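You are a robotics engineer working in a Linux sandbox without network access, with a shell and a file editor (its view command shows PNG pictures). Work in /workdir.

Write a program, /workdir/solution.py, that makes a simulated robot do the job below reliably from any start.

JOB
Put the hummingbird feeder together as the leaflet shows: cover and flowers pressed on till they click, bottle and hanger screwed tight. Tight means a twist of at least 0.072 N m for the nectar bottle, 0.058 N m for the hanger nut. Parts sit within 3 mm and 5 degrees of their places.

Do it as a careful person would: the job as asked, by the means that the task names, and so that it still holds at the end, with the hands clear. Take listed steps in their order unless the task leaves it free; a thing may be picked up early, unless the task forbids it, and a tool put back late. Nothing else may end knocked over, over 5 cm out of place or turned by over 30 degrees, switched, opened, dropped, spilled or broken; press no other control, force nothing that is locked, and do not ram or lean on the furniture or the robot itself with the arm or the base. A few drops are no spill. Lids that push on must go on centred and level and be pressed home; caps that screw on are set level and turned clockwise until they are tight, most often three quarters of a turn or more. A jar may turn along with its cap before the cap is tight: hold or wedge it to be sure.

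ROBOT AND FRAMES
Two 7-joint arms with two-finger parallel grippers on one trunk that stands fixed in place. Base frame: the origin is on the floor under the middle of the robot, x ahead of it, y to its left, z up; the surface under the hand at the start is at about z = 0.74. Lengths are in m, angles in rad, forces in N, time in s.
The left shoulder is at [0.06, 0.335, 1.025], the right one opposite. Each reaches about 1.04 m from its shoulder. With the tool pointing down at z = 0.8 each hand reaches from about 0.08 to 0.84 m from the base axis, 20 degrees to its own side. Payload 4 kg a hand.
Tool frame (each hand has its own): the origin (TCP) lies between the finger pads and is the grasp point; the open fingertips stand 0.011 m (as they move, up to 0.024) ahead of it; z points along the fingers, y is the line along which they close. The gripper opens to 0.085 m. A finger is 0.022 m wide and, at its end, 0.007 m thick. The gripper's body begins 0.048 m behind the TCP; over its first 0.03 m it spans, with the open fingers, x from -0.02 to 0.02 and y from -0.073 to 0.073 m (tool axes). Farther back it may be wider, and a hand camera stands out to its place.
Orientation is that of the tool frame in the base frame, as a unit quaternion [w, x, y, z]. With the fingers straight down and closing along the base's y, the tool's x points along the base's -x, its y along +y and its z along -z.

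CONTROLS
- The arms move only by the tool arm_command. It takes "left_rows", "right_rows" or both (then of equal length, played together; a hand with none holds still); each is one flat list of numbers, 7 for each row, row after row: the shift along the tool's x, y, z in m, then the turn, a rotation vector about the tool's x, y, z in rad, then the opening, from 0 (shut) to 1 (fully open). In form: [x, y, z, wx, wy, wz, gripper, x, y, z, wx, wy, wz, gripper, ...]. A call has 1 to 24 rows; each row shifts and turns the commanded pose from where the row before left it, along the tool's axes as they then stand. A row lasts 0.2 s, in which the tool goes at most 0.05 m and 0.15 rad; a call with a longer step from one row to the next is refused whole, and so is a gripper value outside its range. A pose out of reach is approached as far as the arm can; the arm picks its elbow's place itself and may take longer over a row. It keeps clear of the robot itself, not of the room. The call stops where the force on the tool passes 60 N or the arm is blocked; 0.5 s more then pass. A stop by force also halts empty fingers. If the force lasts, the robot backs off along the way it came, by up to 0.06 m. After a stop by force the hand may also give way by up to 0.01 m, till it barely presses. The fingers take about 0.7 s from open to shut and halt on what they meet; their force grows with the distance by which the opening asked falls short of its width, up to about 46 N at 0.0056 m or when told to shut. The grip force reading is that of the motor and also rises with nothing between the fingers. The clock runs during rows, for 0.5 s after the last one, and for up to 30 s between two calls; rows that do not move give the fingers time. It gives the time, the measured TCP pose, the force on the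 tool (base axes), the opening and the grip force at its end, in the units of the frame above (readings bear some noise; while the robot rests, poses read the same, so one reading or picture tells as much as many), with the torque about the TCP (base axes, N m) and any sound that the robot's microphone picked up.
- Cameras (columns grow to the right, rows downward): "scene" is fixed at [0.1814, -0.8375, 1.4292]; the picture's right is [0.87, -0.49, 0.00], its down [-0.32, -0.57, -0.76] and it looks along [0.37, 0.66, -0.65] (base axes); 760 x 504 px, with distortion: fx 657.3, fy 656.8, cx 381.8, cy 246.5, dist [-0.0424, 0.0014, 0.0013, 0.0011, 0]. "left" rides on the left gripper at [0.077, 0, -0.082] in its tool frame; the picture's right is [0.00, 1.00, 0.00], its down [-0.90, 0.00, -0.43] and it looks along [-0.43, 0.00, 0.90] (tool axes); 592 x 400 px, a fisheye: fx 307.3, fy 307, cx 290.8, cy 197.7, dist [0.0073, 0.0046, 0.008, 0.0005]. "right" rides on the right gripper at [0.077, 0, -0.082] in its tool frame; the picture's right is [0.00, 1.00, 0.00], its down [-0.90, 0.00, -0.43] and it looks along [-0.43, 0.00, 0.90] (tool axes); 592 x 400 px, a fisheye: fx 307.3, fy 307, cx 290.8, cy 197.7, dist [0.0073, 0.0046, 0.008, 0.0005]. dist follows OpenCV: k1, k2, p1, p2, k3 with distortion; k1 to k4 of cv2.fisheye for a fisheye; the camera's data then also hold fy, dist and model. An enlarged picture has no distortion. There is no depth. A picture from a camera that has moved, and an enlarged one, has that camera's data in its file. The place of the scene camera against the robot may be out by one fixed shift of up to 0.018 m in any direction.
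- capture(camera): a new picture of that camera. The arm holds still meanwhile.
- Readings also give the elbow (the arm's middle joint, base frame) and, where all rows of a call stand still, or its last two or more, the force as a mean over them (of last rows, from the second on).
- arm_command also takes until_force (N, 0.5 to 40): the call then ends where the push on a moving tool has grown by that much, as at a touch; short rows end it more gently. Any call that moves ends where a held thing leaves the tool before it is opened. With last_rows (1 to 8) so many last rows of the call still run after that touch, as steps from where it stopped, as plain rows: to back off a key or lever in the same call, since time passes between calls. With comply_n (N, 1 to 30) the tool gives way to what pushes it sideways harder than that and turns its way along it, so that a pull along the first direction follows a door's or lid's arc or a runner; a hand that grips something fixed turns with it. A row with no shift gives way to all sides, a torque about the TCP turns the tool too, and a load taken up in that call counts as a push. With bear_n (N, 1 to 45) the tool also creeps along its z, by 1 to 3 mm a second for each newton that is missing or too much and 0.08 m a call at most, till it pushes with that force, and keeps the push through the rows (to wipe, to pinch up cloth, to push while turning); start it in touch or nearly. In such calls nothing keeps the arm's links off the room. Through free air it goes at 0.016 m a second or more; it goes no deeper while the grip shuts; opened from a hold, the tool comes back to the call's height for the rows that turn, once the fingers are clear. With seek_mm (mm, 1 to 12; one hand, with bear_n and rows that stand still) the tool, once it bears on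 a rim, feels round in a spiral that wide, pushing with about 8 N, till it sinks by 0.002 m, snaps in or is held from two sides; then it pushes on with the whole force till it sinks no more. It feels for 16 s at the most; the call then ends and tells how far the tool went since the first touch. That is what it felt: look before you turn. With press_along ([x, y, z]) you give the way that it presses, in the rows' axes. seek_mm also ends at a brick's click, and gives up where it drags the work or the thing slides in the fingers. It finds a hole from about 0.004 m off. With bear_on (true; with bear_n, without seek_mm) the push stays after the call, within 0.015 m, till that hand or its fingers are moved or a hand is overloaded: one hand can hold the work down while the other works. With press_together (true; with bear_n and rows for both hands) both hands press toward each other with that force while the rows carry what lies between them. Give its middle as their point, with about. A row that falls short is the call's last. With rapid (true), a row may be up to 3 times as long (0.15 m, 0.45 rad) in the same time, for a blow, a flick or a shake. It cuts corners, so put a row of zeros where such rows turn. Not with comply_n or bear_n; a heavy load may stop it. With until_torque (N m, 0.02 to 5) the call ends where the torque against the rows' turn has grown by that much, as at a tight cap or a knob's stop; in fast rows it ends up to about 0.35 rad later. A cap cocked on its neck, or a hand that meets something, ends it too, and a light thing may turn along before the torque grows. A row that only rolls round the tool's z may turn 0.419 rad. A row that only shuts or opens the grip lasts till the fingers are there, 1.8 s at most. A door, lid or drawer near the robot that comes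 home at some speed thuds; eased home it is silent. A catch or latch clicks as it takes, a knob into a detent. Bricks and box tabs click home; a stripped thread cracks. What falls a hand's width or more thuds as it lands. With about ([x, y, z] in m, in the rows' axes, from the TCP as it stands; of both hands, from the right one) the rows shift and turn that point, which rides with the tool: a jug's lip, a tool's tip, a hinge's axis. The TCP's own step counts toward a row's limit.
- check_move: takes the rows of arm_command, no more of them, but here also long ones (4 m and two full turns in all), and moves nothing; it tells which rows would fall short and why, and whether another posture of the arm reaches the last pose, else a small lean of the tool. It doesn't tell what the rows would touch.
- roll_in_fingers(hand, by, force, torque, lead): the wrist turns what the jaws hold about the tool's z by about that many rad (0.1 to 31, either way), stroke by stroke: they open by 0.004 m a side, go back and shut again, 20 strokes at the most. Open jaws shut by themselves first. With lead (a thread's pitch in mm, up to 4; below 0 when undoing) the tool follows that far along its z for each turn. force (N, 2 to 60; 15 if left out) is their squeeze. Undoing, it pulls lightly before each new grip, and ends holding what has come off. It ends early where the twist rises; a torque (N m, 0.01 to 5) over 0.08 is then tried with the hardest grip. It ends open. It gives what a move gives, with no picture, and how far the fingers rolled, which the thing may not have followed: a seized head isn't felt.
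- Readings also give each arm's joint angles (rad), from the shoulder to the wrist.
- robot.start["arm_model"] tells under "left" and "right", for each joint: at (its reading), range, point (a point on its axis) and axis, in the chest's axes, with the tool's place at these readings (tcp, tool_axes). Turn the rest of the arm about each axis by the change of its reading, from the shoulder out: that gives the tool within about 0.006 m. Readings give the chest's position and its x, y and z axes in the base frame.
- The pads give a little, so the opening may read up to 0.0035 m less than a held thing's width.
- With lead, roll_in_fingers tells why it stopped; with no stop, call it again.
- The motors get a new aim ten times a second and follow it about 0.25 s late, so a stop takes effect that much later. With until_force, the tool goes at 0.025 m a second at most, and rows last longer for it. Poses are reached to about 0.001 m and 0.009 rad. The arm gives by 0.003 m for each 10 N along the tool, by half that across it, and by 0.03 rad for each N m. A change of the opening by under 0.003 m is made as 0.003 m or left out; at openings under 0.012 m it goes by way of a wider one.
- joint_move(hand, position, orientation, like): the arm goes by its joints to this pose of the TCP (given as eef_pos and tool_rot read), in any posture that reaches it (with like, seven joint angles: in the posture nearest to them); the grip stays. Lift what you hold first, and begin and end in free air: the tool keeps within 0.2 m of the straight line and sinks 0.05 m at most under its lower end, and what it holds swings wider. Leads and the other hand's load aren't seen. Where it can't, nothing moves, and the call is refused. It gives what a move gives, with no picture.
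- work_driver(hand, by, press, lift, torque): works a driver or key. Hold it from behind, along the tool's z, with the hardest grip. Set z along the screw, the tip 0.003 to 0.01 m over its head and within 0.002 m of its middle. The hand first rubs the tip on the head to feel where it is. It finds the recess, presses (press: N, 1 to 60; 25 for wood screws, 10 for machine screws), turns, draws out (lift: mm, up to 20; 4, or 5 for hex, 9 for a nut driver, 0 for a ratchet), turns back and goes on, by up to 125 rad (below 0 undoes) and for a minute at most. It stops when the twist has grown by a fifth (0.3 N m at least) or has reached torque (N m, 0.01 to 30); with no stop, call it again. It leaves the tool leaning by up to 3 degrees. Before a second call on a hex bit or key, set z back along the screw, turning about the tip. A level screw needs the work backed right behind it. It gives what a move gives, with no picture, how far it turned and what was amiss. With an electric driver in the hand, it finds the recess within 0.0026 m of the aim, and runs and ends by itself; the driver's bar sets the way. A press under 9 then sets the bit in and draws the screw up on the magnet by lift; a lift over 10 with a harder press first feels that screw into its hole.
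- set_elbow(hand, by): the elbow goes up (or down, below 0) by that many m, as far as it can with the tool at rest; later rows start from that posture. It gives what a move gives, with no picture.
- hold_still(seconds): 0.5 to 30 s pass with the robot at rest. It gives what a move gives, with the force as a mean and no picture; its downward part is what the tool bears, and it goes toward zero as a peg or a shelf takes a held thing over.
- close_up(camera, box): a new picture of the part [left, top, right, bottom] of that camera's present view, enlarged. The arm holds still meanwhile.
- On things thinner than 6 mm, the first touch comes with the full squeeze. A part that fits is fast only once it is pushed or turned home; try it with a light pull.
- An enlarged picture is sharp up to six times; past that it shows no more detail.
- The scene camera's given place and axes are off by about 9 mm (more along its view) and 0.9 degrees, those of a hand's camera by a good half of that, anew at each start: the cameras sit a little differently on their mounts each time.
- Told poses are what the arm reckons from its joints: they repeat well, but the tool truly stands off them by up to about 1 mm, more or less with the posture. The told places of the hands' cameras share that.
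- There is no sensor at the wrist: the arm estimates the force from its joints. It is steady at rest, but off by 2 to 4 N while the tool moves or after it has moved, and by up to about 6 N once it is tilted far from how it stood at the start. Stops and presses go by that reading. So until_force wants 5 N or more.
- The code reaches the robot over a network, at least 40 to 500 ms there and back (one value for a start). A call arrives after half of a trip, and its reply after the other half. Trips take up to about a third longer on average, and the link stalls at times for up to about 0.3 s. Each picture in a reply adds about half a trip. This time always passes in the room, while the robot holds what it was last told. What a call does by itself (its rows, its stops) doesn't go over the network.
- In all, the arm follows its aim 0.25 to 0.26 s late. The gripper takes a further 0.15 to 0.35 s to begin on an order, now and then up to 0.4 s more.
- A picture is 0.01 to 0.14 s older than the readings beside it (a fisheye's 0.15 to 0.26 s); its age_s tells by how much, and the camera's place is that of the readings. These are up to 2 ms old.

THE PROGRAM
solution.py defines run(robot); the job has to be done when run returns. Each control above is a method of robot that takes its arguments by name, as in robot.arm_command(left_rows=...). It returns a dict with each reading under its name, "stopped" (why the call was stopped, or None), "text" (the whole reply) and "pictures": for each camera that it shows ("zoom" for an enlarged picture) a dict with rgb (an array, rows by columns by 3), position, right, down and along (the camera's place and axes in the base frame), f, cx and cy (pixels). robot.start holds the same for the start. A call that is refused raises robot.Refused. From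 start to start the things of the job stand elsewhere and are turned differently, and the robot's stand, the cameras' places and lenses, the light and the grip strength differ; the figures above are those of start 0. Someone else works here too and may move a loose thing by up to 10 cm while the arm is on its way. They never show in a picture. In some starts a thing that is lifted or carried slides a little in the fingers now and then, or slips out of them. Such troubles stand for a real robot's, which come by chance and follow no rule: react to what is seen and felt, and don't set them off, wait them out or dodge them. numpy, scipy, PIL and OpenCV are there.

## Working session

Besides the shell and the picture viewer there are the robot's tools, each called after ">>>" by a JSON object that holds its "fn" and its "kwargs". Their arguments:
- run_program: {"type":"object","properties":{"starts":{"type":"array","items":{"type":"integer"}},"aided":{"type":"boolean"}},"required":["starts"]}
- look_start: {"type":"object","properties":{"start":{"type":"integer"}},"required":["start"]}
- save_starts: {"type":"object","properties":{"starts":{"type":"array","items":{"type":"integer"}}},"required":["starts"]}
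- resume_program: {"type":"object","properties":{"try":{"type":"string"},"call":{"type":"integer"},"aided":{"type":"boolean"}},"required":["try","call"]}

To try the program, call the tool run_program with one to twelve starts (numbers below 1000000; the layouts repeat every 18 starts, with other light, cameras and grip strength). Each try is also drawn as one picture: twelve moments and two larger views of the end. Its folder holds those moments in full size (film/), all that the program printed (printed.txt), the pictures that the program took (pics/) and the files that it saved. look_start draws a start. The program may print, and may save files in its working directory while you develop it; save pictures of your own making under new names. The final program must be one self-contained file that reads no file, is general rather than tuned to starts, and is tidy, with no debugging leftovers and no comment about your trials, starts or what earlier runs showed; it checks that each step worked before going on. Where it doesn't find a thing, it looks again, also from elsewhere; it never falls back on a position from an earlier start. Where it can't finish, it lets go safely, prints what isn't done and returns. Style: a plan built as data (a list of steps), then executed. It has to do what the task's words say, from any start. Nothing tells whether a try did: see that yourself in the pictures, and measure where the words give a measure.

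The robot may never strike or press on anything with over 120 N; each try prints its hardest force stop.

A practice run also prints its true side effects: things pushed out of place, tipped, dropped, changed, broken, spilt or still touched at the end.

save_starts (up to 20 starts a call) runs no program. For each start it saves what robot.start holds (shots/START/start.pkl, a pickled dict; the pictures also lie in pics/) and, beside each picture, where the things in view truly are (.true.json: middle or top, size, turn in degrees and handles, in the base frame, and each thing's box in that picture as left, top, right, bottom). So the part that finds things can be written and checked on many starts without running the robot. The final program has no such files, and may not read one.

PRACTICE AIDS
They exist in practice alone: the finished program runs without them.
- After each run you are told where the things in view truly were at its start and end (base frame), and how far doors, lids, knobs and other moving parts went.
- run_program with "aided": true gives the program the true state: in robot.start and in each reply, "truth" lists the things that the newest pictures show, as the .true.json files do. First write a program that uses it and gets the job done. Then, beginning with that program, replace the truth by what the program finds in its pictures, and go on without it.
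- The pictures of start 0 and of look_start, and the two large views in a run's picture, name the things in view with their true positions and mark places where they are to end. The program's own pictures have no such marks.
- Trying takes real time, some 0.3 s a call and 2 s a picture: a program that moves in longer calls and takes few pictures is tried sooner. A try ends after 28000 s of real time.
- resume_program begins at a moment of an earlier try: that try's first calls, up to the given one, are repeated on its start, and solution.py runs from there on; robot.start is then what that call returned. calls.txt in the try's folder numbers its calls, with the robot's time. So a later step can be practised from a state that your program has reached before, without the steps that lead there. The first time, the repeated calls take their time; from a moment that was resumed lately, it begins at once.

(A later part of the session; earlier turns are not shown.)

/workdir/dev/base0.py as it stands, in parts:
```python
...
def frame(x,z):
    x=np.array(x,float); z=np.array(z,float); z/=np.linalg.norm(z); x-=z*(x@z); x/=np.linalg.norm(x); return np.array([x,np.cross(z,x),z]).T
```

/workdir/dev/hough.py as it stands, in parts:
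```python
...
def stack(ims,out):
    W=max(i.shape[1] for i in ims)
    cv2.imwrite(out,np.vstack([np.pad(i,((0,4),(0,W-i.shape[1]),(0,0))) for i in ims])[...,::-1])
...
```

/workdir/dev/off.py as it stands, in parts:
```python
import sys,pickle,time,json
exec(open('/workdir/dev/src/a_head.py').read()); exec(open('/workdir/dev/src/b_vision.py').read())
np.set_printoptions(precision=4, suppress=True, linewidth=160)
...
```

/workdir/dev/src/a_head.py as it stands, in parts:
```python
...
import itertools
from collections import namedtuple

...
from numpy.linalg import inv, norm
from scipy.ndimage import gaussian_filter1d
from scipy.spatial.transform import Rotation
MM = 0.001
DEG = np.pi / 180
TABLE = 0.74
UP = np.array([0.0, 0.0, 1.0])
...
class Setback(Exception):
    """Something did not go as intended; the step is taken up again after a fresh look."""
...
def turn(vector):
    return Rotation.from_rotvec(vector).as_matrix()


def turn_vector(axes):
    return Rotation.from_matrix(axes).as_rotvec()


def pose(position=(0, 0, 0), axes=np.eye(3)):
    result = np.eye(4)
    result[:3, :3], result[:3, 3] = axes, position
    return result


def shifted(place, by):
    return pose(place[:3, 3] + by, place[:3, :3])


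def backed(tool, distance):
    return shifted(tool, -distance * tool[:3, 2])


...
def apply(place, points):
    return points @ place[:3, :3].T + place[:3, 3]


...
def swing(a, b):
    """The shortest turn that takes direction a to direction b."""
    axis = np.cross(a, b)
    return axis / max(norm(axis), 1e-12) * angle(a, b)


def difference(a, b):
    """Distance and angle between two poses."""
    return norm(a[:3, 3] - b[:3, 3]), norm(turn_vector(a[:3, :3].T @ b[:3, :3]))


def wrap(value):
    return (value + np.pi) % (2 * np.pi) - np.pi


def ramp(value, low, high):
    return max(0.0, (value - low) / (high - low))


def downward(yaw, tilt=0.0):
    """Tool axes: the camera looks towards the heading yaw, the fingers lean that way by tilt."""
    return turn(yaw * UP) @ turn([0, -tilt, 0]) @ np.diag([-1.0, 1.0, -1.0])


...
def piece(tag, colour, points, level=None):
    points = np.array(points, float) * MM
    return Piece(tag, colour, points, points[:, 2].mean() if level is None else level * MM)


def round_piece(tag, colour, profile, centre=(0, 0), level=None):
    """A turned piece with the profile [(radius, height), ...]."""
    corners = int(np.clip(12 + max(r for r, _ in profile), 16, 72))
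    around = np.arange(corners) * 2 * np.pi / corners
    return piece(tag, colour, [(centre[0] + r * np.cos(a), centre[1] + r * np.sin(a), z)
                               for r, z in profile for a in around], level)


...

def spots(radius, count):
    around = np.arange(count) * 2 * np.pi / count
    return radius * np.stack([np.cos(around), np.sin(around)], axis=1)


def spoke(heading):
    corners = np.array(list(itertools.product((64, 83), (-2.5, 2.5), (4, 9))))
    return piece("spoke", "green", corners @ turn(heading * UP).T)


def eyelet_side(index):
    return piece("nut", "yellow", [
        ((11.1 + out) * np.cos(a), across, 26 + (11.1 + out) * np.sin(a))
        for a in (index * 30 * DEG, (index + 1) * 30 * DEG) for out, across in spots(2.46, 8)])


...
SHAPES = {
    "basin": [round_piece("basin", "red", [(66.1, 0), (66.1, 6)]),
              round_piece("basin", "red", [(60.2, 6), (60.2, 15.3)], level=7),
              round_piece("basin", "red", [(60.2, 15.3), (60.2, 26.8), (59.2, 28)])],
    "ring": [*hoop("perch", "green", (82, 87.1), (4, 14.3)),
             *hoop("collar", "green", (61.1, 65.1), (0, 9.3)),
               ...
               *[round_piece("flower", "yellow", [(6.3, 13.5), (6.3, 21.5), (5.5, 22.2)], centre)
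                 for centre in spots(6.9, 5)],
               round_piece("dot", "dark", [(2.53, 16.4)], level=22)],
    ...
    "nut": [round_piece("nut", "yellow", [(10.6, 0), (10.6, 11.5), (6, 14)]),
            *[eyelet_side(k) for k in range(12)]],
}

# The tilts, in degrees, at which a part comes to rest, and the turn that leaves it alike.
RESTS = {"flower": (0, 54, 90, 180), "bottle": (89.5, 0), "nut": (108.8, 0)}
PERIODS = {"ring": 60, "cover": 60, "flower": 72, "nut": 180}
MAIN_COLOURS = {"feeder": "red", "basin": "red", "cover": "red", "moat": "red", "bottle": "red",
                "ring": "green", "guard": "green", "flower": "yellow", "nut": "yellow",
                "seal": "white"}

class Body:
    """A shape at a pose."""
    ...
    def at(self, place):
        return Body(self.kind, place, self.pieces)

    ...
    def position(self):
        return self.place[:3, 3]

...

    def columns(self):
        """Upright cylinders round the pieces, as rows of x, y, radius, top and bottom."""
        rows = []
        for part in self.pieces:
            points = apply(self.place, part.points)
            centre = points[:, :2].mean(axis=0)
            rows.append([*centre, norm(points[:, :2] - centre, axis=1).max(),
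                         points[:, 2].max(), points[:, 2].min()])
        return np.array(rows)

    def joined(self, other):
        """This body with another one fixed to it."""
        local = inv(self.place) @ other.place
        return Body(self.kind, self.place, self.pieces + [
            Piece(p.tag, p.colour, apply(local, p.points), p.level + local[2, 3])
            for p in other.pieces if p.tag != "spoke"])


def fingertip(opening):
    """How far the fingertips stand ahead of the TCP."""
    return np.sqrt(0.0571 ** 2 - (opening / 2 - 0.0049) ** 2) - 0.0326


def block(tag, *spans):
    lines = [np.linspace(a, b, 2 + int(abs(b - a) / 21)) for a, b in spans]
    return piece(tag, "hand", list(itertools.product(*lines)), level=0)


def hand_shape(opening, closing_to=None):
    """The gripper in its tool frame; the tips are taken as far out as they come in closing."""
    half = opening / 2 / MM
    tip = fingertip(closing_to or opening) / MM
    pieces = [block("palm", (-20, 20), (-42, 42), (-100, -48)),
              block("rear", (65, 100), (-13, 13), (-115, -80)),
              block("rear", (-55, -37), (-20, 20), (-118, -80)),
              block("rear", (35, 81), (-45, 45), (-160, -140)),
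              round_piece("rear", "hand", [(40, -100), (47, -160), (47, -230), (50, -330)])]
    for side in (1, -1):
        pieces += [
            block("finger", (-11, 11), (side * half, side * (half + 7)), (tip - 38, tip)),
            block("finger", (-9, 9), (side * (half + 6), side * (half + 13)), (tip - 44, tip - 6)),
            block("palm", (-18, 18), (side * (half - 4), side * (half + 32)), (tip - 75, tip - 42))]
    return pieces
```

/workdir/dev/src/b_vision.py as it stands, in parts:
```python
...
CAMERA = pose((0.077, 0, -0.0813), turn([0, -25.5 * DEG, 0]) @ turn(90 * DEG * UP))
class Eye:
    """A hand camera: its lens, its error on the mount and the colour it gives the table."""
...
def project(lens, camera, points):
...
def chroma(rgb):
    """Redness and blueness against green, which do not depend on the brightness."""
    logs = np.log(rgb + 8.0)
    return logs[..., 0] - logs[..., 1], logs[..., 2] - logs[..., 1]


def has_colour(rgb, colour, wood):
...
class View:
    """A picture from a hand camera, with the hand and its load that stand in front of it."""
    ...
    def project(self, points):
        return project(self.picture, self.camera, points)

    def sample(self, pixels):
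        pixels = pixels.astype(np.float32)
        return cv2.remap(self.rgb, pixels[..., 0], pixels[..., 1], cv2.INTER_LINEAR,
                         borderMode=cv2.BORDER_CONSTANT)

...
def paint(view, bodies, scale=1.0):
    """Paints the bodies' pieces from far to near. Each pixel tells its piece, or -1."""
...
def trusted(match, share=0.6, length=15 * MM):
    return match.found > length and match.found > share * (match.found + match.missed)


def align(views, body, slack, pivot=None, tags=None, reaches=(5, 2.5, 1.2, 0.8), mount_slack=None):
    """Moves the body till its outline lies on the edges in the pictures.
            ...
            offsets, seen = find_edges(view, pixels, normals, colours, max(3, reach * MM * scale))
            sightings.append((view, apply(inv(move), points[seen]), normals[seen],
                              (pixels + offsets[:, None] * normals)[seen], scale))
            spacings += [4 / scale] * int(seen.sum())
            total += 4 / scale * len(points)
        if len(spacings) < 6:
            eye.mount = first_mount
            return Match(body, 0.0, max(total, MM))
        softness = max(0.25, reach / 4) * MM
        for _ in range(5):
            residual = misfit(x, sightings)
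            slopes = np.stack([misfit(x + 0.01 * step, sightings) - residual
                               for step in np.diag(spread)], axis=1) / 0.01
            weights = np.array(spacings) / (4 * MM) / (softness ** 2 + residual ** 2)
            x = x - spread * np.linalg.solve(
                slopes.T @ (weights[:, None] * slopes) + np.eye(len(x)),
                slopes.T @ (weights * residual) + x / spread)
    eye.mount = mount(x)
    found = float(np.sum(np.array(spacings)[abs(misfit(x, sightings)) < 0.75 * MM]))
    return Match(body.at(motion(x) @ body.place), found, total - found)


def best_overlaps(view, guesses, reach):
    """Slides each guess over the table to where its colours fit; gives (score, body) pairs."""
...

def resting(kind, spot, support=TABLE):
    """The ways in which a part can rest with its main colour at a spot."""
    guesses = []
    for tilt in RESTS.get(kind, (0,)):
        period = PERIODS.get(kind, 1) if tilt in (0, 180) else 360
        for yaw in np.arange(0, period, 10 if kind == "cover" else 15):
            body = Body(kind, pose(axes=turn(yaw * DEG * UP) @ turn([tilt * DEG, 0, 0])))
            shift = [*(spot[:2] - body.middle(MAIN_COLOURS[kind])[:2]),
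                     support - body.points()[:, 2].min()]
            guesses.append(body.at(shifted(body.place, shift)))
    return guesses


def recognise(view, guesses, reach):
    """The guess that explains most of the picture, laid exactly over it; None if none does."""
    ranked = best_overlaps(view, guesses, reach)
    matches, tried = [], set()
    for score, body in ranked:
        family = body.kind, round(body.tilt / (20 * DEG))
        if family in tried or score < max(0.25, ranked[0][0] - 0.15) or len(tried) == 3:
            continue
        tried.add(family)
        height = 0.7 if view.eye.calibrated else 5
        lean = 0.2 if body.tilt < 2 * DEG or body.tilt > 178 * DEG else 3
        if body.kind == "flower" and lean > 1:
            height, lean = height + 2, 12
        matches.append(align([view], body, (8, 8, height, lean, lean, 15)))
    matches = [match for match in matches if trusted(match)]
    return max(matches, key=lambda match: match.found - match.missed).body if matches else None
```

View /tmp/m.png

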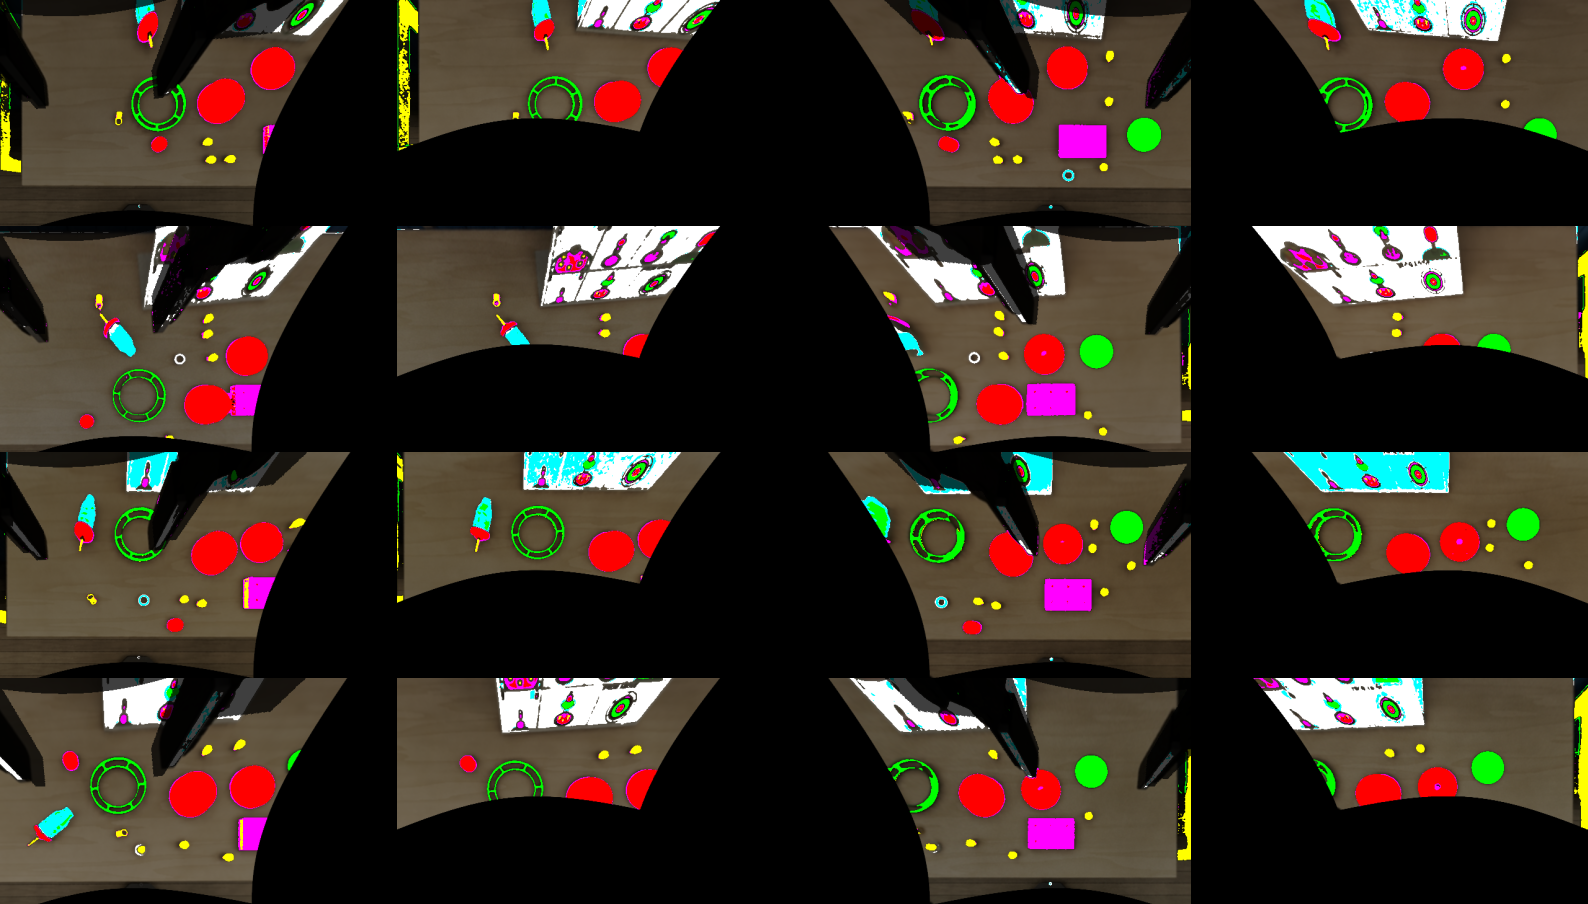

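```bash
cd /workdir; python - <<'E'
import pickle,glob,collections,re
H=collections.Counter(); S=collections.Counter(); K=collections.Counter(); X=collections.Counter()
for f in glob.glob('runs/*/log.pkl'):
    for n,kw,r in pickle.load(open(f,'rb')):
        if 'heard' in r: H[repr(r['heard'])]+=1
        if r.get('stopped'): S[re.sub(r'[\d.]+','#',r['stopped'])[:200]]+=1
        for k in r: K[k]+=1
        if n=='check_move' or 'seek_mm' in kw: X[re.sub(r'[\d.]+','#',' | '.join(l for l in r['text'].split('\n') if not l.startswith(('left_','right_','time_s','chest','left joints','right joints'))))[:330]]+=1
for c in (H,S,K,X):
    for k,v in c.most_common(32): print(v,k)
    print()
E
head -30 runs/007_start0/calls.txt; ls runs/007_start0/pics | head -30; df -h /workdir | tail -1; cat runs/007_start0/pics/$(ls runs/007_start0/pics | grep zoom.json | head -1)
```

```text
7 'snap'
1 'thud'

16 stopped in row # (right hand): the force on the tool changed by as much as was asked; the commanded pose now lies on the row's line, as far along as the tool got
10 stopped in row # (left hand): the force on the tool changed by as much as was asked; the commanded pose now lies on the row's line, as far along as the tool got
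2 stopped in row # (left hand): the held thing left the tool; the commanded pose is now the measured one
2 stopped in row # (right hand): the held thing left the tool; the commanded pose is now the measured one
1 stopped in row # (right hand): the torque grew by the amount asked; the commanded pose is now the measured one
1 stopped in row # (right hand): it sank and bears again, or is held from two sides; the commanded pose is now the measured one

857 stopped
857 text
857 truth
506 time_s
506 left_eef_pos
506 left_tool_rot
506 left_contact_force
506 left_wrist_torque
506 left_gripper_width
506 left_finger_force
506 left_joint angles
506 left_elbow
506 right_eef_pos
506 right_tool_rot
506 right_contact_force
506 right_wrist_torque
506 right_gripper_width
506 right_finger_force
506 right_joint angles
506 right_elbow
506 chest position
506 chest axes
241 right joints allow a turn about the tool's z of
223 left joints allow a turn about the tool's z of
210 taken
166 left_mean force
166 right_mean force
63 every row is in reach
19 right hand out of reach, approached as far as the arm can
18 right_still pressing with
14 arm_model
12 fingers rolled

63 every row is in reach
3 left hand would fall short: row #, # (row #: joint # at its end (# is at the shoulder); short by # m and # rad; no clear posture reaches the last pose from here; it does with the tool turned by [-#, #, -#] rad about the base axes)
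1 left hand would fall short: row # (row #: joint # at its end (# is at the shoulder); short by # m and # rad; no clear posture reaches the last pose from here)
1 left hand would fall short: row # (row #: joint #, # at its end (# is at the shoulder); short by # m and # rad; another posture of the arm reaches the last pose)
1 the right tool went since the first touch: [-#, -#, -#] | heard: snap | stopped in row # (right hand): it sank and bears again, or is held from two sides; the commanded pose is now the measured one
1 left hand would fall short: row #, # (row #: joint # at its end (# is at the shoulder); short by # m and # rad; no clear posture reaches the last pose from here; it does with the tool turned by [-#, #, #] rad about the base axes)
1 left hand would fall short: row #, # (row #: joint # at its end (# is at the shoulder); short by # m and # rad; no clear posture reaches the last pose from here; it does with the tool turned by [-#, -#, -#] rad about the base axes)
1 left hand would fall short: row # (row #: joint # at its end (# is at the shoulder); short by # m and # rad; no clear posture reaches the last pose from here; it does with the tool turned by [-#, #, -#] rad about the base axes)
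1 left hand would fall short: row # (row #: joint # at its end (# is at the shoulder); short by # m and # rad; another posture of the arm reaches the last pose)
1 left hand would fall short: row #, # (row #: joint #, # at its end (# is at the shoulder); short by # m and # rad; another posture of the arm reaches the last pose)
1 right hand would fall short: row #, # (row #: joint #, # at its end (# is at the shoulder); short by # m and # rad; another posture of the arm reaches the last pose)
1 right hand would fall short: row #, # (row #: joint # at its end (# is at the shoulder); short by # m and # rad; no clear posture reaches the last pose from here; it does with the tool turned by [#, #, #] rad about the base axes)

1 2.6 s arm_command
2 4.8 s arm_command
3 5.7 s arm_command
4 8.4 s arm_command
5 9.3 s arm_command
6 10.6 s arm_command
7 11.5 s arm_command
8 13.9 s arm_command
9 14.8 s arm_command
10 16.2 s arm_command
11 17.0 s arm_command
12 19.3 s arm_command
13 20.3 s arm_command
14 21.6 s arm_command
15 22.5 s arm_command
16 24.7 s arm_command
17 25.5 s arm_command
18 26.9 s arm_command
19 27.7 s arm_command
20 29.9 s arm_command
21 30.7 s arm_command
22 30.8 s capture
23 31.0 s capture
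24 33.0 s arm_command
25 33.8 s arm_command
26 34.6 s arm_command
27 36.1 s arm_command
28 37.5 s arm_command
29 38.7 s arm_command
30 38.9 s capture
086_scene.json
086_scene.png
092_scene.json
092_scene.png
093_zoom.json
093_zoom.png
095_zoom.json
095_zoom.png
097_scene.json
097_scene.png
101_scene.json
101_scene.png
102_scene.json
102_scene.png
108_scene.json
108_scene.png
109_zoom.json
109_zoom.png
112_scene.json
112_scene.png
115_scene.json
115_scene.png
116_scene.json
116_scene.png
122_scene.json
122_scene.png
123_zoom.json
123_zoom.png
126_scene.json
126_scene.png
/dev/vda        252G  1.9G   80G   3% /
{"position": [0.4329, 0.0562, 0.9396], "right": [0.9867, -0.1623, 0.0057], "down": [-0.1487, -0.889, 0.4332], "along": [-0.0653, -0.4283, -0.9013], "f": 1631.8, "cx": 303.1, "cy": -38.9, "age_s": 0.222}
```

```bash
cd /workdir; sed -n '/^def run/,$p' runs/015_start0/solution.py | head -80; cat runs/015_start0/printed.txt | cut -c1-260 | tail -32
```

```text
def run(robot):
    b=B(robot); D=np.radians; G=lambda w:w/0.085
    b.grip={'left':1,'right':0}; h='right'
    b.jaw(h,G(0.04)); b.go(h,b.pose(h)[0]+[0,0,0.11]); resync(b,h)
    b.cmd(h,[[0,0,0,0,0,-0.3,G(0.04)]]*6); print(b.last['right_joint angles'])
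    for h,name,top,w,zt in (('right','rain guard',0.034,0.04,0.024),('left','ant moat',0.0196,0.06,0.006)):
        s=tr(b,name); print(s)
        R=ori(D(-45 if h=='right' else 30)); g=np.array([*s['centre'][:2],0.74+zt+tip(w-0.018)])
        arc(b,h,[g[0],g[1],1.03],R,G(w)); b.go(h,g+[0,0,0.03]); b.go(h,g,step=0.01); b.jaw(h,0); b.show(h,'grip'); b.go(h,[g[0],g[1],1.03]); print(short(tr(b,name)))
        b.zoom(h,b.pose(h)[0]-[0,0,0.03],0.06,name)
        bt=tr(b,'nectar bottle'); print(bt)
        t=np.array([*bt['centre'][:2],bt['foot_top_z'][1]+g[2]-0.74])
        arc(b,h,t+[0,0,0.03],R); print(short(tr(b,name)),b.pose(h)[0])
        for off in (0.004,0.003,0.002,0.001,0):
            b.go(h,t+[0,off,0.005]); b.go(h,t+[0,off,-0.07],step=0.005,until_force=6); b.show(h,f'off {off}'); print(1000*(b.pose(h)[0]-t),short(tr(b,name)),short(b.thing('nectar bottle')[0]))
            if off: b.go(h,b.pose(h)[0]+[0,0,0.02])
        b.jaw(h,G(w)); b.go(h,b.pose(h)[0]+[0,0,0.08]); print(tr(b,name))
        b.zoom(h,[*t[:2],0.93],0.06,name)
        b.go(h,[0.45,0.3 if h=='left' else -0.3,1.03])
    print('calls',len(b.log)-1)
    print(tr(b,'hanger nut'))
    b.save(); b.savepics()
go right err [-0.0006  0.0004  0.0078] 0.0034
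off 0.001 t 465.0 [ 0.5664 -0.0846  0.93  ] F [-0.2, 2.4, -0.1] T [-0.35, 0.09, 0.13] w 0.0252 45.8 stop stopped in row 16 (right hand): the force on the tool changed by as mu []
[ -0.6      1.4    -62.1732] ([0.567, -0.085, 0.899], 105.0, 0) ([0.567, -0.085, 0.862], -65.0, 0)
go right err [ 0.0002 -0.0001  0.0078] 0.0
off 0 t 471.2 [ 0.5672 -0.0861  0.93  ] F [-0.8, 1.4, 0.8] T [-0.28, -0.13, 0.07] w 0.0252 45.9 stop stopped in row 16 (right hand): the force on the tool changed by as mu []
[  0.2     -0.1    -62.1732] ([0.567, -0.087, 0.899], 104.0, 1) ([0.567, -0.086, 0.862], -65.0, 0)
{'name': 'rain guard', 'centre': [0.567, -0.087, 0.899], 'size': [0.112, 0.112, 0.034], 'yaw': 104.0, 'tilt': 1, 'foot_top_z': [0.882, 0.917]}
{'name': 'ant moat', 'centre': [0.36, 0.14, 0.75], 'size': [0.044, 0.044, 0.02], 'yaw': -116.0, 'tilt': 0, 'foot_top_z': [0.74, 0.76]}
arc left [-0.2 -0.5  0.3] [-0.298, 0.302, -1.107, 1.735, 0.283, 1.285, 1.745] None
grip t 485.0 [0.3596 0.1398 0.7688] F [-0.1, -0.1, 1.3] T [-0.15, 0.02, 0.05] w 0.044 45.4 stop  []
([0.36, 0.14, 1.011], -116.0, 0)
{'name': 'nectar bottle', 'centre': [0.567, -0.086, 0.862], 'size': [0.058, 0.058, 0.164], 'yaw': -65.0, 'tilt': 0, 'foot_top_z': [0.78, 0.944]}
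arc left [-0.4    -0.5    -0.3832] [0.559, 1.03, -0.724, 0.433, 0.618, 1.775, 1.772] None
([0.567, -0.086, 0.983], -116.0, 0) [ 0.5666 -0.0865  1.0018]
go left err [ 0.0003 -0.0002  0.0706] 0.0065
off 0.004 t 492.9 [ 0.5673 -0.0822  0.9728] F [0.1, 0.3, 1.9] T [-0.06, 0.13, 0.17] w 0.044 45.1 stop stopped in row 4 (left hand): the force on the tool changed by as much []
[0.3    3.8    0.6168] ([0.568, -0.082, 0.954], -116.0, 1) ([0.567, -0.086, 0.862], -65.0, 0)
go left err [-0.0002 -0.0006  0.0697] 0.0049
off 0.003 t 496.2 [ 0.5668 -0.0836  0.9719] F [1.0, 0.2, 0.7] T [-0.14, 0.22, 0.06] w 0.044 45.3 stop stopped in row 4 (left hand): the force on the tool changed by as much []
[-0.2     2.4    -0.2832] ([0.567, -0.083, 0.953], -116.0, 1) ([0.567, -0.086, 0.862], -65.0, 0)
go left err [-0.0001 -0.0005  0.0686] 0.0069
off 0.002 t 499.7 [ 0.5669 -0.0845  0.9708] F [0.1, -0.4, -1.7] T [-0.17, 0.06, -0.04] w 0.0436 45.3 stop stopped in row 4 (left hand): the force on the tool changed by as much []
[-0.1     1.5    -1.3832] ([0.567, -0.084, 0.952], -116.0, 1) ([0.567, -0.085, 0.862], -65.0, 0)
go left err [0.     0.0007 0.0427] 0.0102
off 0.001 t 504.2 [ 0.567  -0.0843  0.9449] F [-0.4, -1.3, 1.0] T [0.0, -0.1, 0.07] w 0.0436 45.1 stop stopped in row 9 (left hand): the force on the tool changed by as much []
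[  0.       1.7    -27.2832] ([0.567, -0.084, 0.926], -116.0, 1) ([0.567, -0.084, 0.862], -65.0, 0)
go left err [0.0004 0.0002 0.0681] 0.0028
off 0 t 507.6 [ 0.5674 -0.0858  0.9703] F [0.2, -1.4, 1.8] T [0.1, 0.1, 0.13] w 0.0436 45.2 stop stopped in row 4 (left hand): the force on the tool changed by as much []
[ 0.4     0.2    -1.8832] ([0.568, -0.085, 0.952], -116.0, 1) ([0.567, -0.084, 0.862], -65.0, 0)
{'name': 'ant moat', 'centre': [0.568, -0.084, 0.926], 'size': [0.044, 0.044, 0.02], 'yaw': -115.0, 'tilt': 0, 'foot_top_z': [0.916, 0.936]}
calls 77
{'name': 'hanger nut', 'centre': [0.513, 0.368, 0.748], 'size': [0.029, 0.021, 0.039], 'yaw': -44.0, 'tilt': 108, 'foot_top_z': [0.731, 0.764]}
```

```bash
cd /workdir; python - <<'E'
s=open('dev/src/a_head.py').read()
s=s.replace('''from collections import namedtuple''','''from collections import Counter, namedtuple''')
s=s.replace('''def spots(radius, count):
    around = np.arange(count) * 2 * np.pi / count
    return radius * np.stack([np.cos(around), np.sin(around)], axis=1)

''','')
s=s.replace('''def round_piece(tag''','''def spots(radius, count, phase=0.0):
    around = phase + np.arange(count) * 2 * np.pi / count
    return radius * np.stack([np.cos(around), np.sin(around)], axis=1)


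def block(tag, colour, *spans):
    lines = [np.linspace(a, b, 2 + int(abs(b - a) / 21)) for a, b in spans]
    return piece(tag, colour, list(itertools.product(*lines)))


def round_piece(tag''',1)
s=s.replace('''    around = np.arange(corners) * 2 * np.pi / corners
    return piece(tag, colour, [(centre[0] + r * np.cos(a), centre[1] + r * np.sin(a), z)
                               for r, z in profile for a in around], level)''','''    return piece(tag, colour, [(*(centre + spot), z) for r, z in profile
                               for spot in spots(r, corners)], level)''')
s=s.replace("spots(6.9, 5)]","spots(6.9, 5, 18 * DEG)]")
s=s.replace('''            *[eyelet_side(k) for k in range(12)]],
''','''            *[eyelet_side(k) for k in range(12)]],
    "holder": [block("holder", "brown", (x, x + 12.5), (y, y + 12.5), (0, 18))
               for x in np.arange(-50, 50, 12.5) for y in np.arange(-75, 75, 12.5)],
''')
s=s.replace('"nut": 180}','"nut": 180, "holder": 180}')
s=s.replace('''MAIN_COLOURS = {"feeder": "red", "basin": "red", "cover": "red", "moat": "red", "bottle": "red",
                "ring": "green", "guard": "green", "flower": "yellow", "nut": "yellow",
                "seal": "white"}''','''COLOURS = {"basin": "red", "cover": "red", "moat": "red", "bottle": "red", "ring": "green",
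           "guard": "green", "holder": "brown", "flower": "yellow", "nut": "yellow",
           "seal": "white"}''')
a=s.index('    def columns(self):'); b=s.index('    def joined(')
s=s[:a]+'''    def columns(self):
        """Upright cylinders round the pieces, as rows of x, y, radius and top."""
        rows = []
        for part in self.pieces:
            points = apply(self.place, part.points)
            centre = points[:, :2].mean(axis=0)
            wall = 3.5 * MM if part.colour == "glass" else 0
            rows.append([*centre, norm(points[:, :2] - centre, axis=1).max() + wall,
                         points[:, 2].max() + wall])
        return np.array(rows)

'''+s[b:]
a=s.index('def block(tag, *spans):')
s=s[:a]+'''def hand_shape(opening, closing_to=None):
    """The gripper in its tool frame; the tips are taken as far out as they come in closing."""
    half = opening / 2 / MM
    tip = fingertip(closing_to or opening) / MM
    pieces = [block("palm", "hand", (-20, 20), (-42, 42), (-100, -48)),
              block("rear", "hand", (65, 100), (-13, 13), (-115, -80)),
              block("rear", "hand", (-55, -37), (-20, 20), (-118, -80)),
              block("rear", "hand", (35, 81), (-45, 45), (-160, -140)),
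              *[piece("rear", "hand", [(*spot, z) for spot in spots(48, 14)])
                for z in range(-360, -100, 28)]]
    for side in (1, -1):
        for tag, thickness, across, along in (("finger", 11, (0, 7), (-38, 0)),
                                              ("finger", 9, (6, 13), (-44, -6)),
                                              ("palm", 18, (-4, 32), (-75, -42))):
            pieces.append(block(tag, "hand", (-thickness, thickness),
                                side * (half + np.array(across)), tip + np.array(along)))
    return pieces


def leaflet_shape(width):
    """The leaflet leans back along x from its foot, which runs along y."""
    edges = np.linspace(0, width / MM, 2 + int(width / 0.02))
    return [piece("leaflet", "white", [(x, y, min(270, 1.8 * x)) for x in (back, back + 20)
                                       for y in ends])
            for back in range(0, 200, 20) for ends in zip(edges, edges[1:])]


'''
s=s.replace('''def downward(yaw''','''def heading(yaw):
    return np.array([np.cos(yaw), np.sin(yaw), 0.0])


def downward(yaw''')
s=s.replace("def spoke(heading):","def spoke(yaw):").replace("corners @ turn(heading * UP).T","corners @ turn(yaw * UP).T")
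open('dev/src/a_head.py','w').write(s)

s=open('dev/src/b_vision.py').read()
s=s.replace('''            weights = np.array(spacings) / (4 * MM) / (softness ** 2 + residual ** 2)
''','''            weights = shares / (softness ** 2 + residual ** 2)
''').replace('''        softness = max(0.25, reach / 4) * MM
''','''        softness = max(0.25, reach / 4) * MM
        shares = np.array(spacings) / max(4 * MM, total / (16 * len(views)))
''')
a=s.index('def resting(')
s=s[:a]+'''def resting(kind, spot, support=TABLE):
    """The ways in which a part can rest with its main colour at a spot."""
    guesses = []
    for tilt in RESTS.get(kind, (0,)):
        period = PERIODS.get(kind, 1) if tilt in (0, 180) else 360
        for yaw in np.arange(0, period, 5 if period == 60 else 12):
            body = Body(kind, pose(axes=turn(yaw * DEG * UP) @ turn([tilt * DEG, 0, 0])))
            shift = [*(spot[:2] - body.middle(COLOURS[kind])[:2]),
                     support - body.points()[:, 2].min()]
            guesses.append(body.at(shifted(body.place, shift)))
    return guesses


def settle(view, body):
    """Lays a resting body exactly over the picture."""
    lying = 5 * DEG < body.tilt < 175 * DEG
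    height, lean = (2, 10) if lying and body.kind == "flower" else (0.2, 0.5 if lying else 0.05)
    if not view.eye.calibrated:
        height = 5
    plain = not lying and body.kind not in PERIODS and len(body.pieces) == len(SHAPES[body.kind])
    return align([view], body, (8, 8, height, lean, lean, 0.01 if plain else 10))


def recognise(view, guesses, reach):
    """The guess that explains most of the picture, laid exactly over it; None if none does."""
    ranked = best_overlaps(view, guesses, reach)
    matches = {}
    for score, body in ranked:
        family = body.kind, round(body.tilt / (20 * DEG)), round(body.position[2] / 0.02)
        if family not in matches and score > max(0.25, ranked[0][0] - 0.2):
            matches[family] = settle(view, body)
    good = [match for match in matches.values() if trusted(match)]
    return max(good, key=lambda match: match.found - 2 * match.missed).body if good else None


CELL = 2 * MM
GRID = np.stack(np.meshgrid(np.arange(0.24, 1.0, CELL), np.arange(-0.66, 0.66, CELL),
                            TABLE + 0.01, indexing="ij"), axis=-1)[:, :, 0]


class TableMap:
    """A whole picture of a hand camera, spread out on the table."""

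    def __init__(self, view):
        self.view = view
        self.pixels = view.project(GRID).astype(np.float32)
        self.rgb = view.sample(self.pixels)
        self.hidden = self.covered(view.screens, 8)
        if view.eye.wood is None:
            seen = self.rgb[~self.hidden]
            view.eye.wood = np.median([*chroma(seen), seen[:, 1]], axis=1)

    def covered(self, bodies, margin):
        """The cells that lie behind these bodies or outside the picture."""
        canvas = (paint(self.view, bodies)[0] >= 0).astype(np.uint8)
        canvas = cv2.dilate(canvas, np.ones((3, 3)), iterations=margin)
        return cv2.remap(canvas, self.pixels, None, cv2.INTER_NEAREST, borderValue=1) > 0

    def patches(self, colour, left_out):
        """The connected patches of a colour as masks, the largest first."""
        mask = has_colour(self.rgb, colour, self.view.eye.wood) & ~left_out
        mask = cv2.morphologyEx(mask.astype(np.uint8), cv2.MORPH_CLOSE, np.ones((3, 3)))
        _, labels, stats, _ = cv2.connectedComponentsWithStats(mask)
        areas = stats[1:, cv2.CC_STAT_AREA] * CELL ** 2
        return [labels == k + 1 for k in np.argsort(-areas) if areas[k] > 120 * MM ** 2]

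    def leaflet(self):
        """The leaflet, by the straight near edge of the largest white patch; or None."""
        paper = self.patches("white", self.hidden)
        if not paper or paper[0].sum() * CELL ** 2 < 0.006:
            return None
        across = np.flatnonzero(paper[0].any(axis=0))
        front = GRID[paper[0].argmax(axis=0)[across], across]
        lines = []
        for yaw in np.arange(-20, 21) * DEG:
            depth = front @ heading(yaw)
            close = abs(depth[:, None] - depth) < 4 * MM
            lines.append((front[close[close.sum(axis=1).argmax()]], yaw))
        foot, yaw = max(lines, key=lambda line: len(line[0]))
        if len(foot) * CELL < 0.12:
            return None
        return Body("leaflet", pose([*foot[0, :2], TABLE], turn(yaw * UP)),
                    leaflet_shape(norm(foot[-1] - foot[0])))


'''
open('dev/src/b_vision.py','w').write(s)
E
cat > dev/src/c_arm.py <<'E'
# ----------------------------------------------------------------------------------- arms

FULL_OPENING = 0.085
WRIST = 0.3095
HOME_JOINTS = [-0.75, 0.22, -0.68, 1.72, 0.14, 1.25, 1.61]


class Link:
    """The line to the robot. It keeps the newest readings and counts the clicks heard."""

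    def __init__(self, robot):
        self.robot, self.readings, self.clicks = robot, robot.start, 0

    def call(self, control, **arguments):
        try:
            reply = getattr(self.robot, control)(**arguments)
        except self.robot.Refused as refusal:
            raise Setback(f"{control} was refused: {refusal}") from None
        if "left_eef_pos" in reply:
            self.readings = reply
        heard = str(reply.get("heard"))
        self.clicks += "snap" in heard or "click" in heard
        return reply


class Arm:
    """One arm with its gripper, its camera and the load that it holds (in its tool frame)."""

    def __init__(self, link, name):
        self.link, self.name = link, name
        self.side = 1 if name == "left" else -1
        self.shoulder = np.array([0.06, 0.335 * self.side, 1.025])
        self.home = pose((0.38, 0.46 * self.side, 1.06), downward(self.side * 90 * DEG))
        self.eye = Eye(link.readings["pictures"][name])
        self.aim, self.opening = self.tool, FULL_OPENING
        self.load = self.grip = None

    def reading(self, name):
        return np.array(self.link.readings[f"{self.name}_{name}"])

    @property
    def tool(self):
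        axes = Rotation.from_quat(np.roll(self.reading("tool_rot"), -1)).as_matrix()
        return pose(self.reading("eef_pos"), axes)

    @property
    def width(self):
        return float(self.reading("gripper_width"))

    @property
    def held(self):
        """The load in the base frame."""
        return self.load.at(self.tool @ self.load.place)

    def points(self, opening=None):
        """Points on the hand and its load, in the tool frame."""
        parts = [part.points for part in hand_shape(opening or self.width)]
        return np.vstack(parts + ([self.load.points()[::3]] if self.load else []))

    def posture(self, tool):
        """A pose's lean from the vertical, its yaw, and that yaw from the wrist's mid-range."""
        lean = swing(-UP, tool[:3, 2])
        ahead = turn(-lean) @ -tool[:3, 0]
        wrist = backed(tool, WRIST)[:3, 3] - self.shoulder
        middle = np.arctan2(wrist[1], wrist[0]) + self.side * 163 * DEG
        twist = wrap(np.arctan2(ahead[1], ahead[0]) - middle)
        return lean, middle + twist, twist

    def strain(self, tool):
        """0 for an easy pose, 1 at the end of the arm's range."""
        reach = norm(backed(tool, WRIST)[:3, 3] - self.shoulder)
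        return max(ramp(reach, 0.67, 0.728), ramp(reach, 0.32, 0.26),
                   ramp(abs(self.posture(tool)[2]), 115 * DEG, 168 * DEG),
                   ramp(-self.side * tool[1, 3], 0.08, 0.25))

    def rows(self, poses, pace, turn_pace):
        rows, here = [], self.aim
        for target in poses:
            distance, bend = difference(here, target)
            count = max(1, int(np.ceil(max(distance / pace, bend / turn_pace))))
            step = (target[:3, 3] - here[:3, 3]) / count
            vector = turn_vector(here[:3, :3].T @ target[:3, :3]) / count
            for _ in range(count):
                rows.append([*(step @ here[:3, :3]), *vector, self.opening / FULL_OPENING])
                here = pose(here[:3, 3] + step, here[:3, :3] @ turn(vector))
        return rows

    def send(self, control, rows, **options):
        options[f"{self.name}_rows"] = np.ravel(rows).tolist()
        return self.link.call(control, **options)

    def can_reach(self, poses):
        rows = self.rows(poses, np.inf, np.inf)
        return "every row is in reach" in self.send("check_move", rows)["text"]

    def move(self, *poses, pace=0.048, **options):
        """Goes through the poses in straight lines. Tells whether it ended at a touch."""
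        rows, stop = self.rows(poses, pace, 0.145), None
        while rows and not stop:
            stop, rows = self.send("arm_command", rows[:24], **options)["stopped"], rows[24:]
        distance, bend = difference(self.tool, poses[-1])
        self.aim = self.tool
        if stop and "left the tool" in stop:
            self.load = None
            raise Setback("the part slipped out of the fingers")
        if stop and not ("seek_mm" in options or "as much as was asked" in stop):
            raise Setback(stop)
        if stop or "bear_n" in options:
            return bool(stop)
        if distance > 8 * MM or bend > 4 * DEG:
            raise Setback(f"the {self.name} arm fell short")
        if distance < 1.5 * MM and bend < 1 * DEG:
            self.aim = between(self.tool, poses[-1], 0.5)
        return False

    def press(self, force, rows=8, **options):
        """Bears straight down with that force."""
        along = (-UP @ self.aim[:3, :3]).tolist()
        self.move(*[self.aim] * rows, bear_n=force, press_along=along, **options)

    def set_opening(self, opening):
        self.opening = opening
        self.move(self.aim)

    def swing_home(self):
        """Goes home by the joints, which also brings the arm into its usual posture."""
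        quaternion = np.roll(Rotation.from_matrix(self.home[:3, :3]).as_quat(), 1)
        self.link.call("joint_move", hand=self.name, position=self.home[:3, 3].tolist(),
                       orientation=quaternion.tolist(), like=HOME_JOINTS)
        self.aim = self.tool

    def mean_twist(self):
        """The torque about the vertical, as a mean that evens out the noise."""
        readings = []
        for _ in range(6):
            self.link.call("hold_still", seconds=0.5)
            readings.append(self.reading("wrist_torque")[2])
        return np.mean(readings)

    def capture(self):
        picture = self.link.call("capture", camera=self.name)["pictures"][self.name]
        return View(picture, self.eye, self.width)

    def zoom(self, points, margin):
        """An enlarged picture of these points and a margin round them."""
        camera = self.tool @ CAMERA @ self.eye.mount
        pixels = project(self.eye.lens, camera, points)
        low, high = pixels.min(axis=0), pixels.max(axis=0)
        scale = self.eye.lens["f"] / norm(points.mean(axis=0) - camera[:3, 3])
        half = np.maximum((high - low) / 2 + margin * scale, 50)
        box = np.clip([(low + high) / 2 - half, (low + high) / 2 + half], 0,
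                      self.eye.lens["rgb"].shape[1::-1])
        if np.any(box[1] - box[0] < 30):
            raise Setback("the part is out of the camera's view")
        reply = self.link.call("close_up", camera=self.name, box=box.astype(int).ravel().tolist())
        return View(reply["pictures"]["zoom"], self.eye, self.width)


# ----------------------------------------------------------------------------- free space

def nearby(columns, points, margin):
    """The columns that come within a margin of the points' bounding box."""
    low, high = points.min(axis=0) - margin, points.max(axis=0) + margin
    outside = np.maximum(low[:2] - columns[:, :2], columns[:, :2] - high[:2]).max(axis=1)
    return columns[(outside < columns[:, 2]) & (columns[:, 3] > low[2])]


def gaps(points, columns):
    """How far each point is beside each column, and how far over it."""
    beside = np.hypot(points[:, :1] - columns[:, 0], points[:, 1:2] - columns[:, 1])
    return beside - columns[:, 2], points[:, 2:] - columns[:, 3]


def clearance(points, columns, enough=0.04):
    beside, over = gaps(points, nearby(columns, points, enough))
    return np.min(np.maximum(beside, over), initial=enough)


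def lift_needed(points, columns):
    beside, over = gaps(points, nearby(columns, points, 0.018))
    return max(0.0, 0.018 - np.min(over[beside < 0.012], initial=points[:, 2].min() - TABLE))


def lifted_path(arm, corners, points, columns):
    """Poses through the corners (position, lean, yaw), raised over what stands in the way."""
    states = [corners[0]]
    for first, last in zip(corners, corners[1:]):
        change = last - first
        rows = max(norm(change[:3]) / 0.04, (norm(change[3:6]) + abs(change[6])) / 0.14)
        states += list(np.linspace(first, last, 2 * int(rows) + 3)[1:])
    poses = [pose(state[:3], turn(state[3:6]) @ downward(state[6])) for state in states]
    lifts = np.array([lift_needed(apply(tool, points), columns) for tool in poses])
    levels = np.array([tool[2, 3] for tool in poses])
    needed = maximum_filter1d(np.where(lifts > 0, levels + lifts, 0), 5)
    heights = np.maximum(levels, needed)
    heights = np.minimum(np.maximum.accumulate(heights),
                         np.maximum.accumulate(heights[::-1])[::-1])
    path = [shifted(tool, rise * UP) for tool, rise in zip(poses, heights - levels)][::2]
    return path, max(map(arm.strain, path)) + 4 * (heights - levels).max() + len(path) / 200


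def route(arm, goal, columns, opening=None):
    """Poses that take the hand and its load to the goal without touching anything."""
    start, end = (np.hstack([tool[:3, 3], *arm.posture(tool)[:2]]) for tool in (arm.aim, goal))
    points = arm.points(opening and max(opening, arm.width))
    inward = np.array([0.42, 0.15 * arm.side, max(start[2], end[2])])
    ways = [[start, end]] + [[start, np.hstack([spot, start[3:]]), np.hstack([spot, end[3:]]), end]
                             for spot in (start[:3], end[:3], inward)]
    paths = []
    for corners in ways:
        paths.append(lifted_path(arm, corners, points, columns))
        if paths[-1][1] < max(arm.strain(arm.aim), arm.strain(goal)) + 0.5:
            break
    path = min(paths, key=lambda entry: entry[1])[0]
    if path[0][2, 3] > start[2] + MM:
        path.insert(0, path[0])
    if path[-1][2, 3] > end[2] + MM:
        path += [path[-1], goal]
    return path


E
python - <<'E'
s=open('/workdir/dev/src/a_head.py').read()
s=s.replace("from scipy.ndimage import gaussian_filter1d","from scipy.ndimage import gaussian_filter1d, maximum_filter1d")
s=s.replace('''def wrap(value):''','''def between(a, b, share):
    return pose(a[:3, 3] + share * (b - a)[:3, 3],
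                a[:3, :3] @ turn(share * turn_vector(a[:3, :3].T @ b[:3, :3])))


def wrap(value):''')
open('/workdir/dev/src/a_head.py','w').write(s)
E
```

```text
(no output)
```

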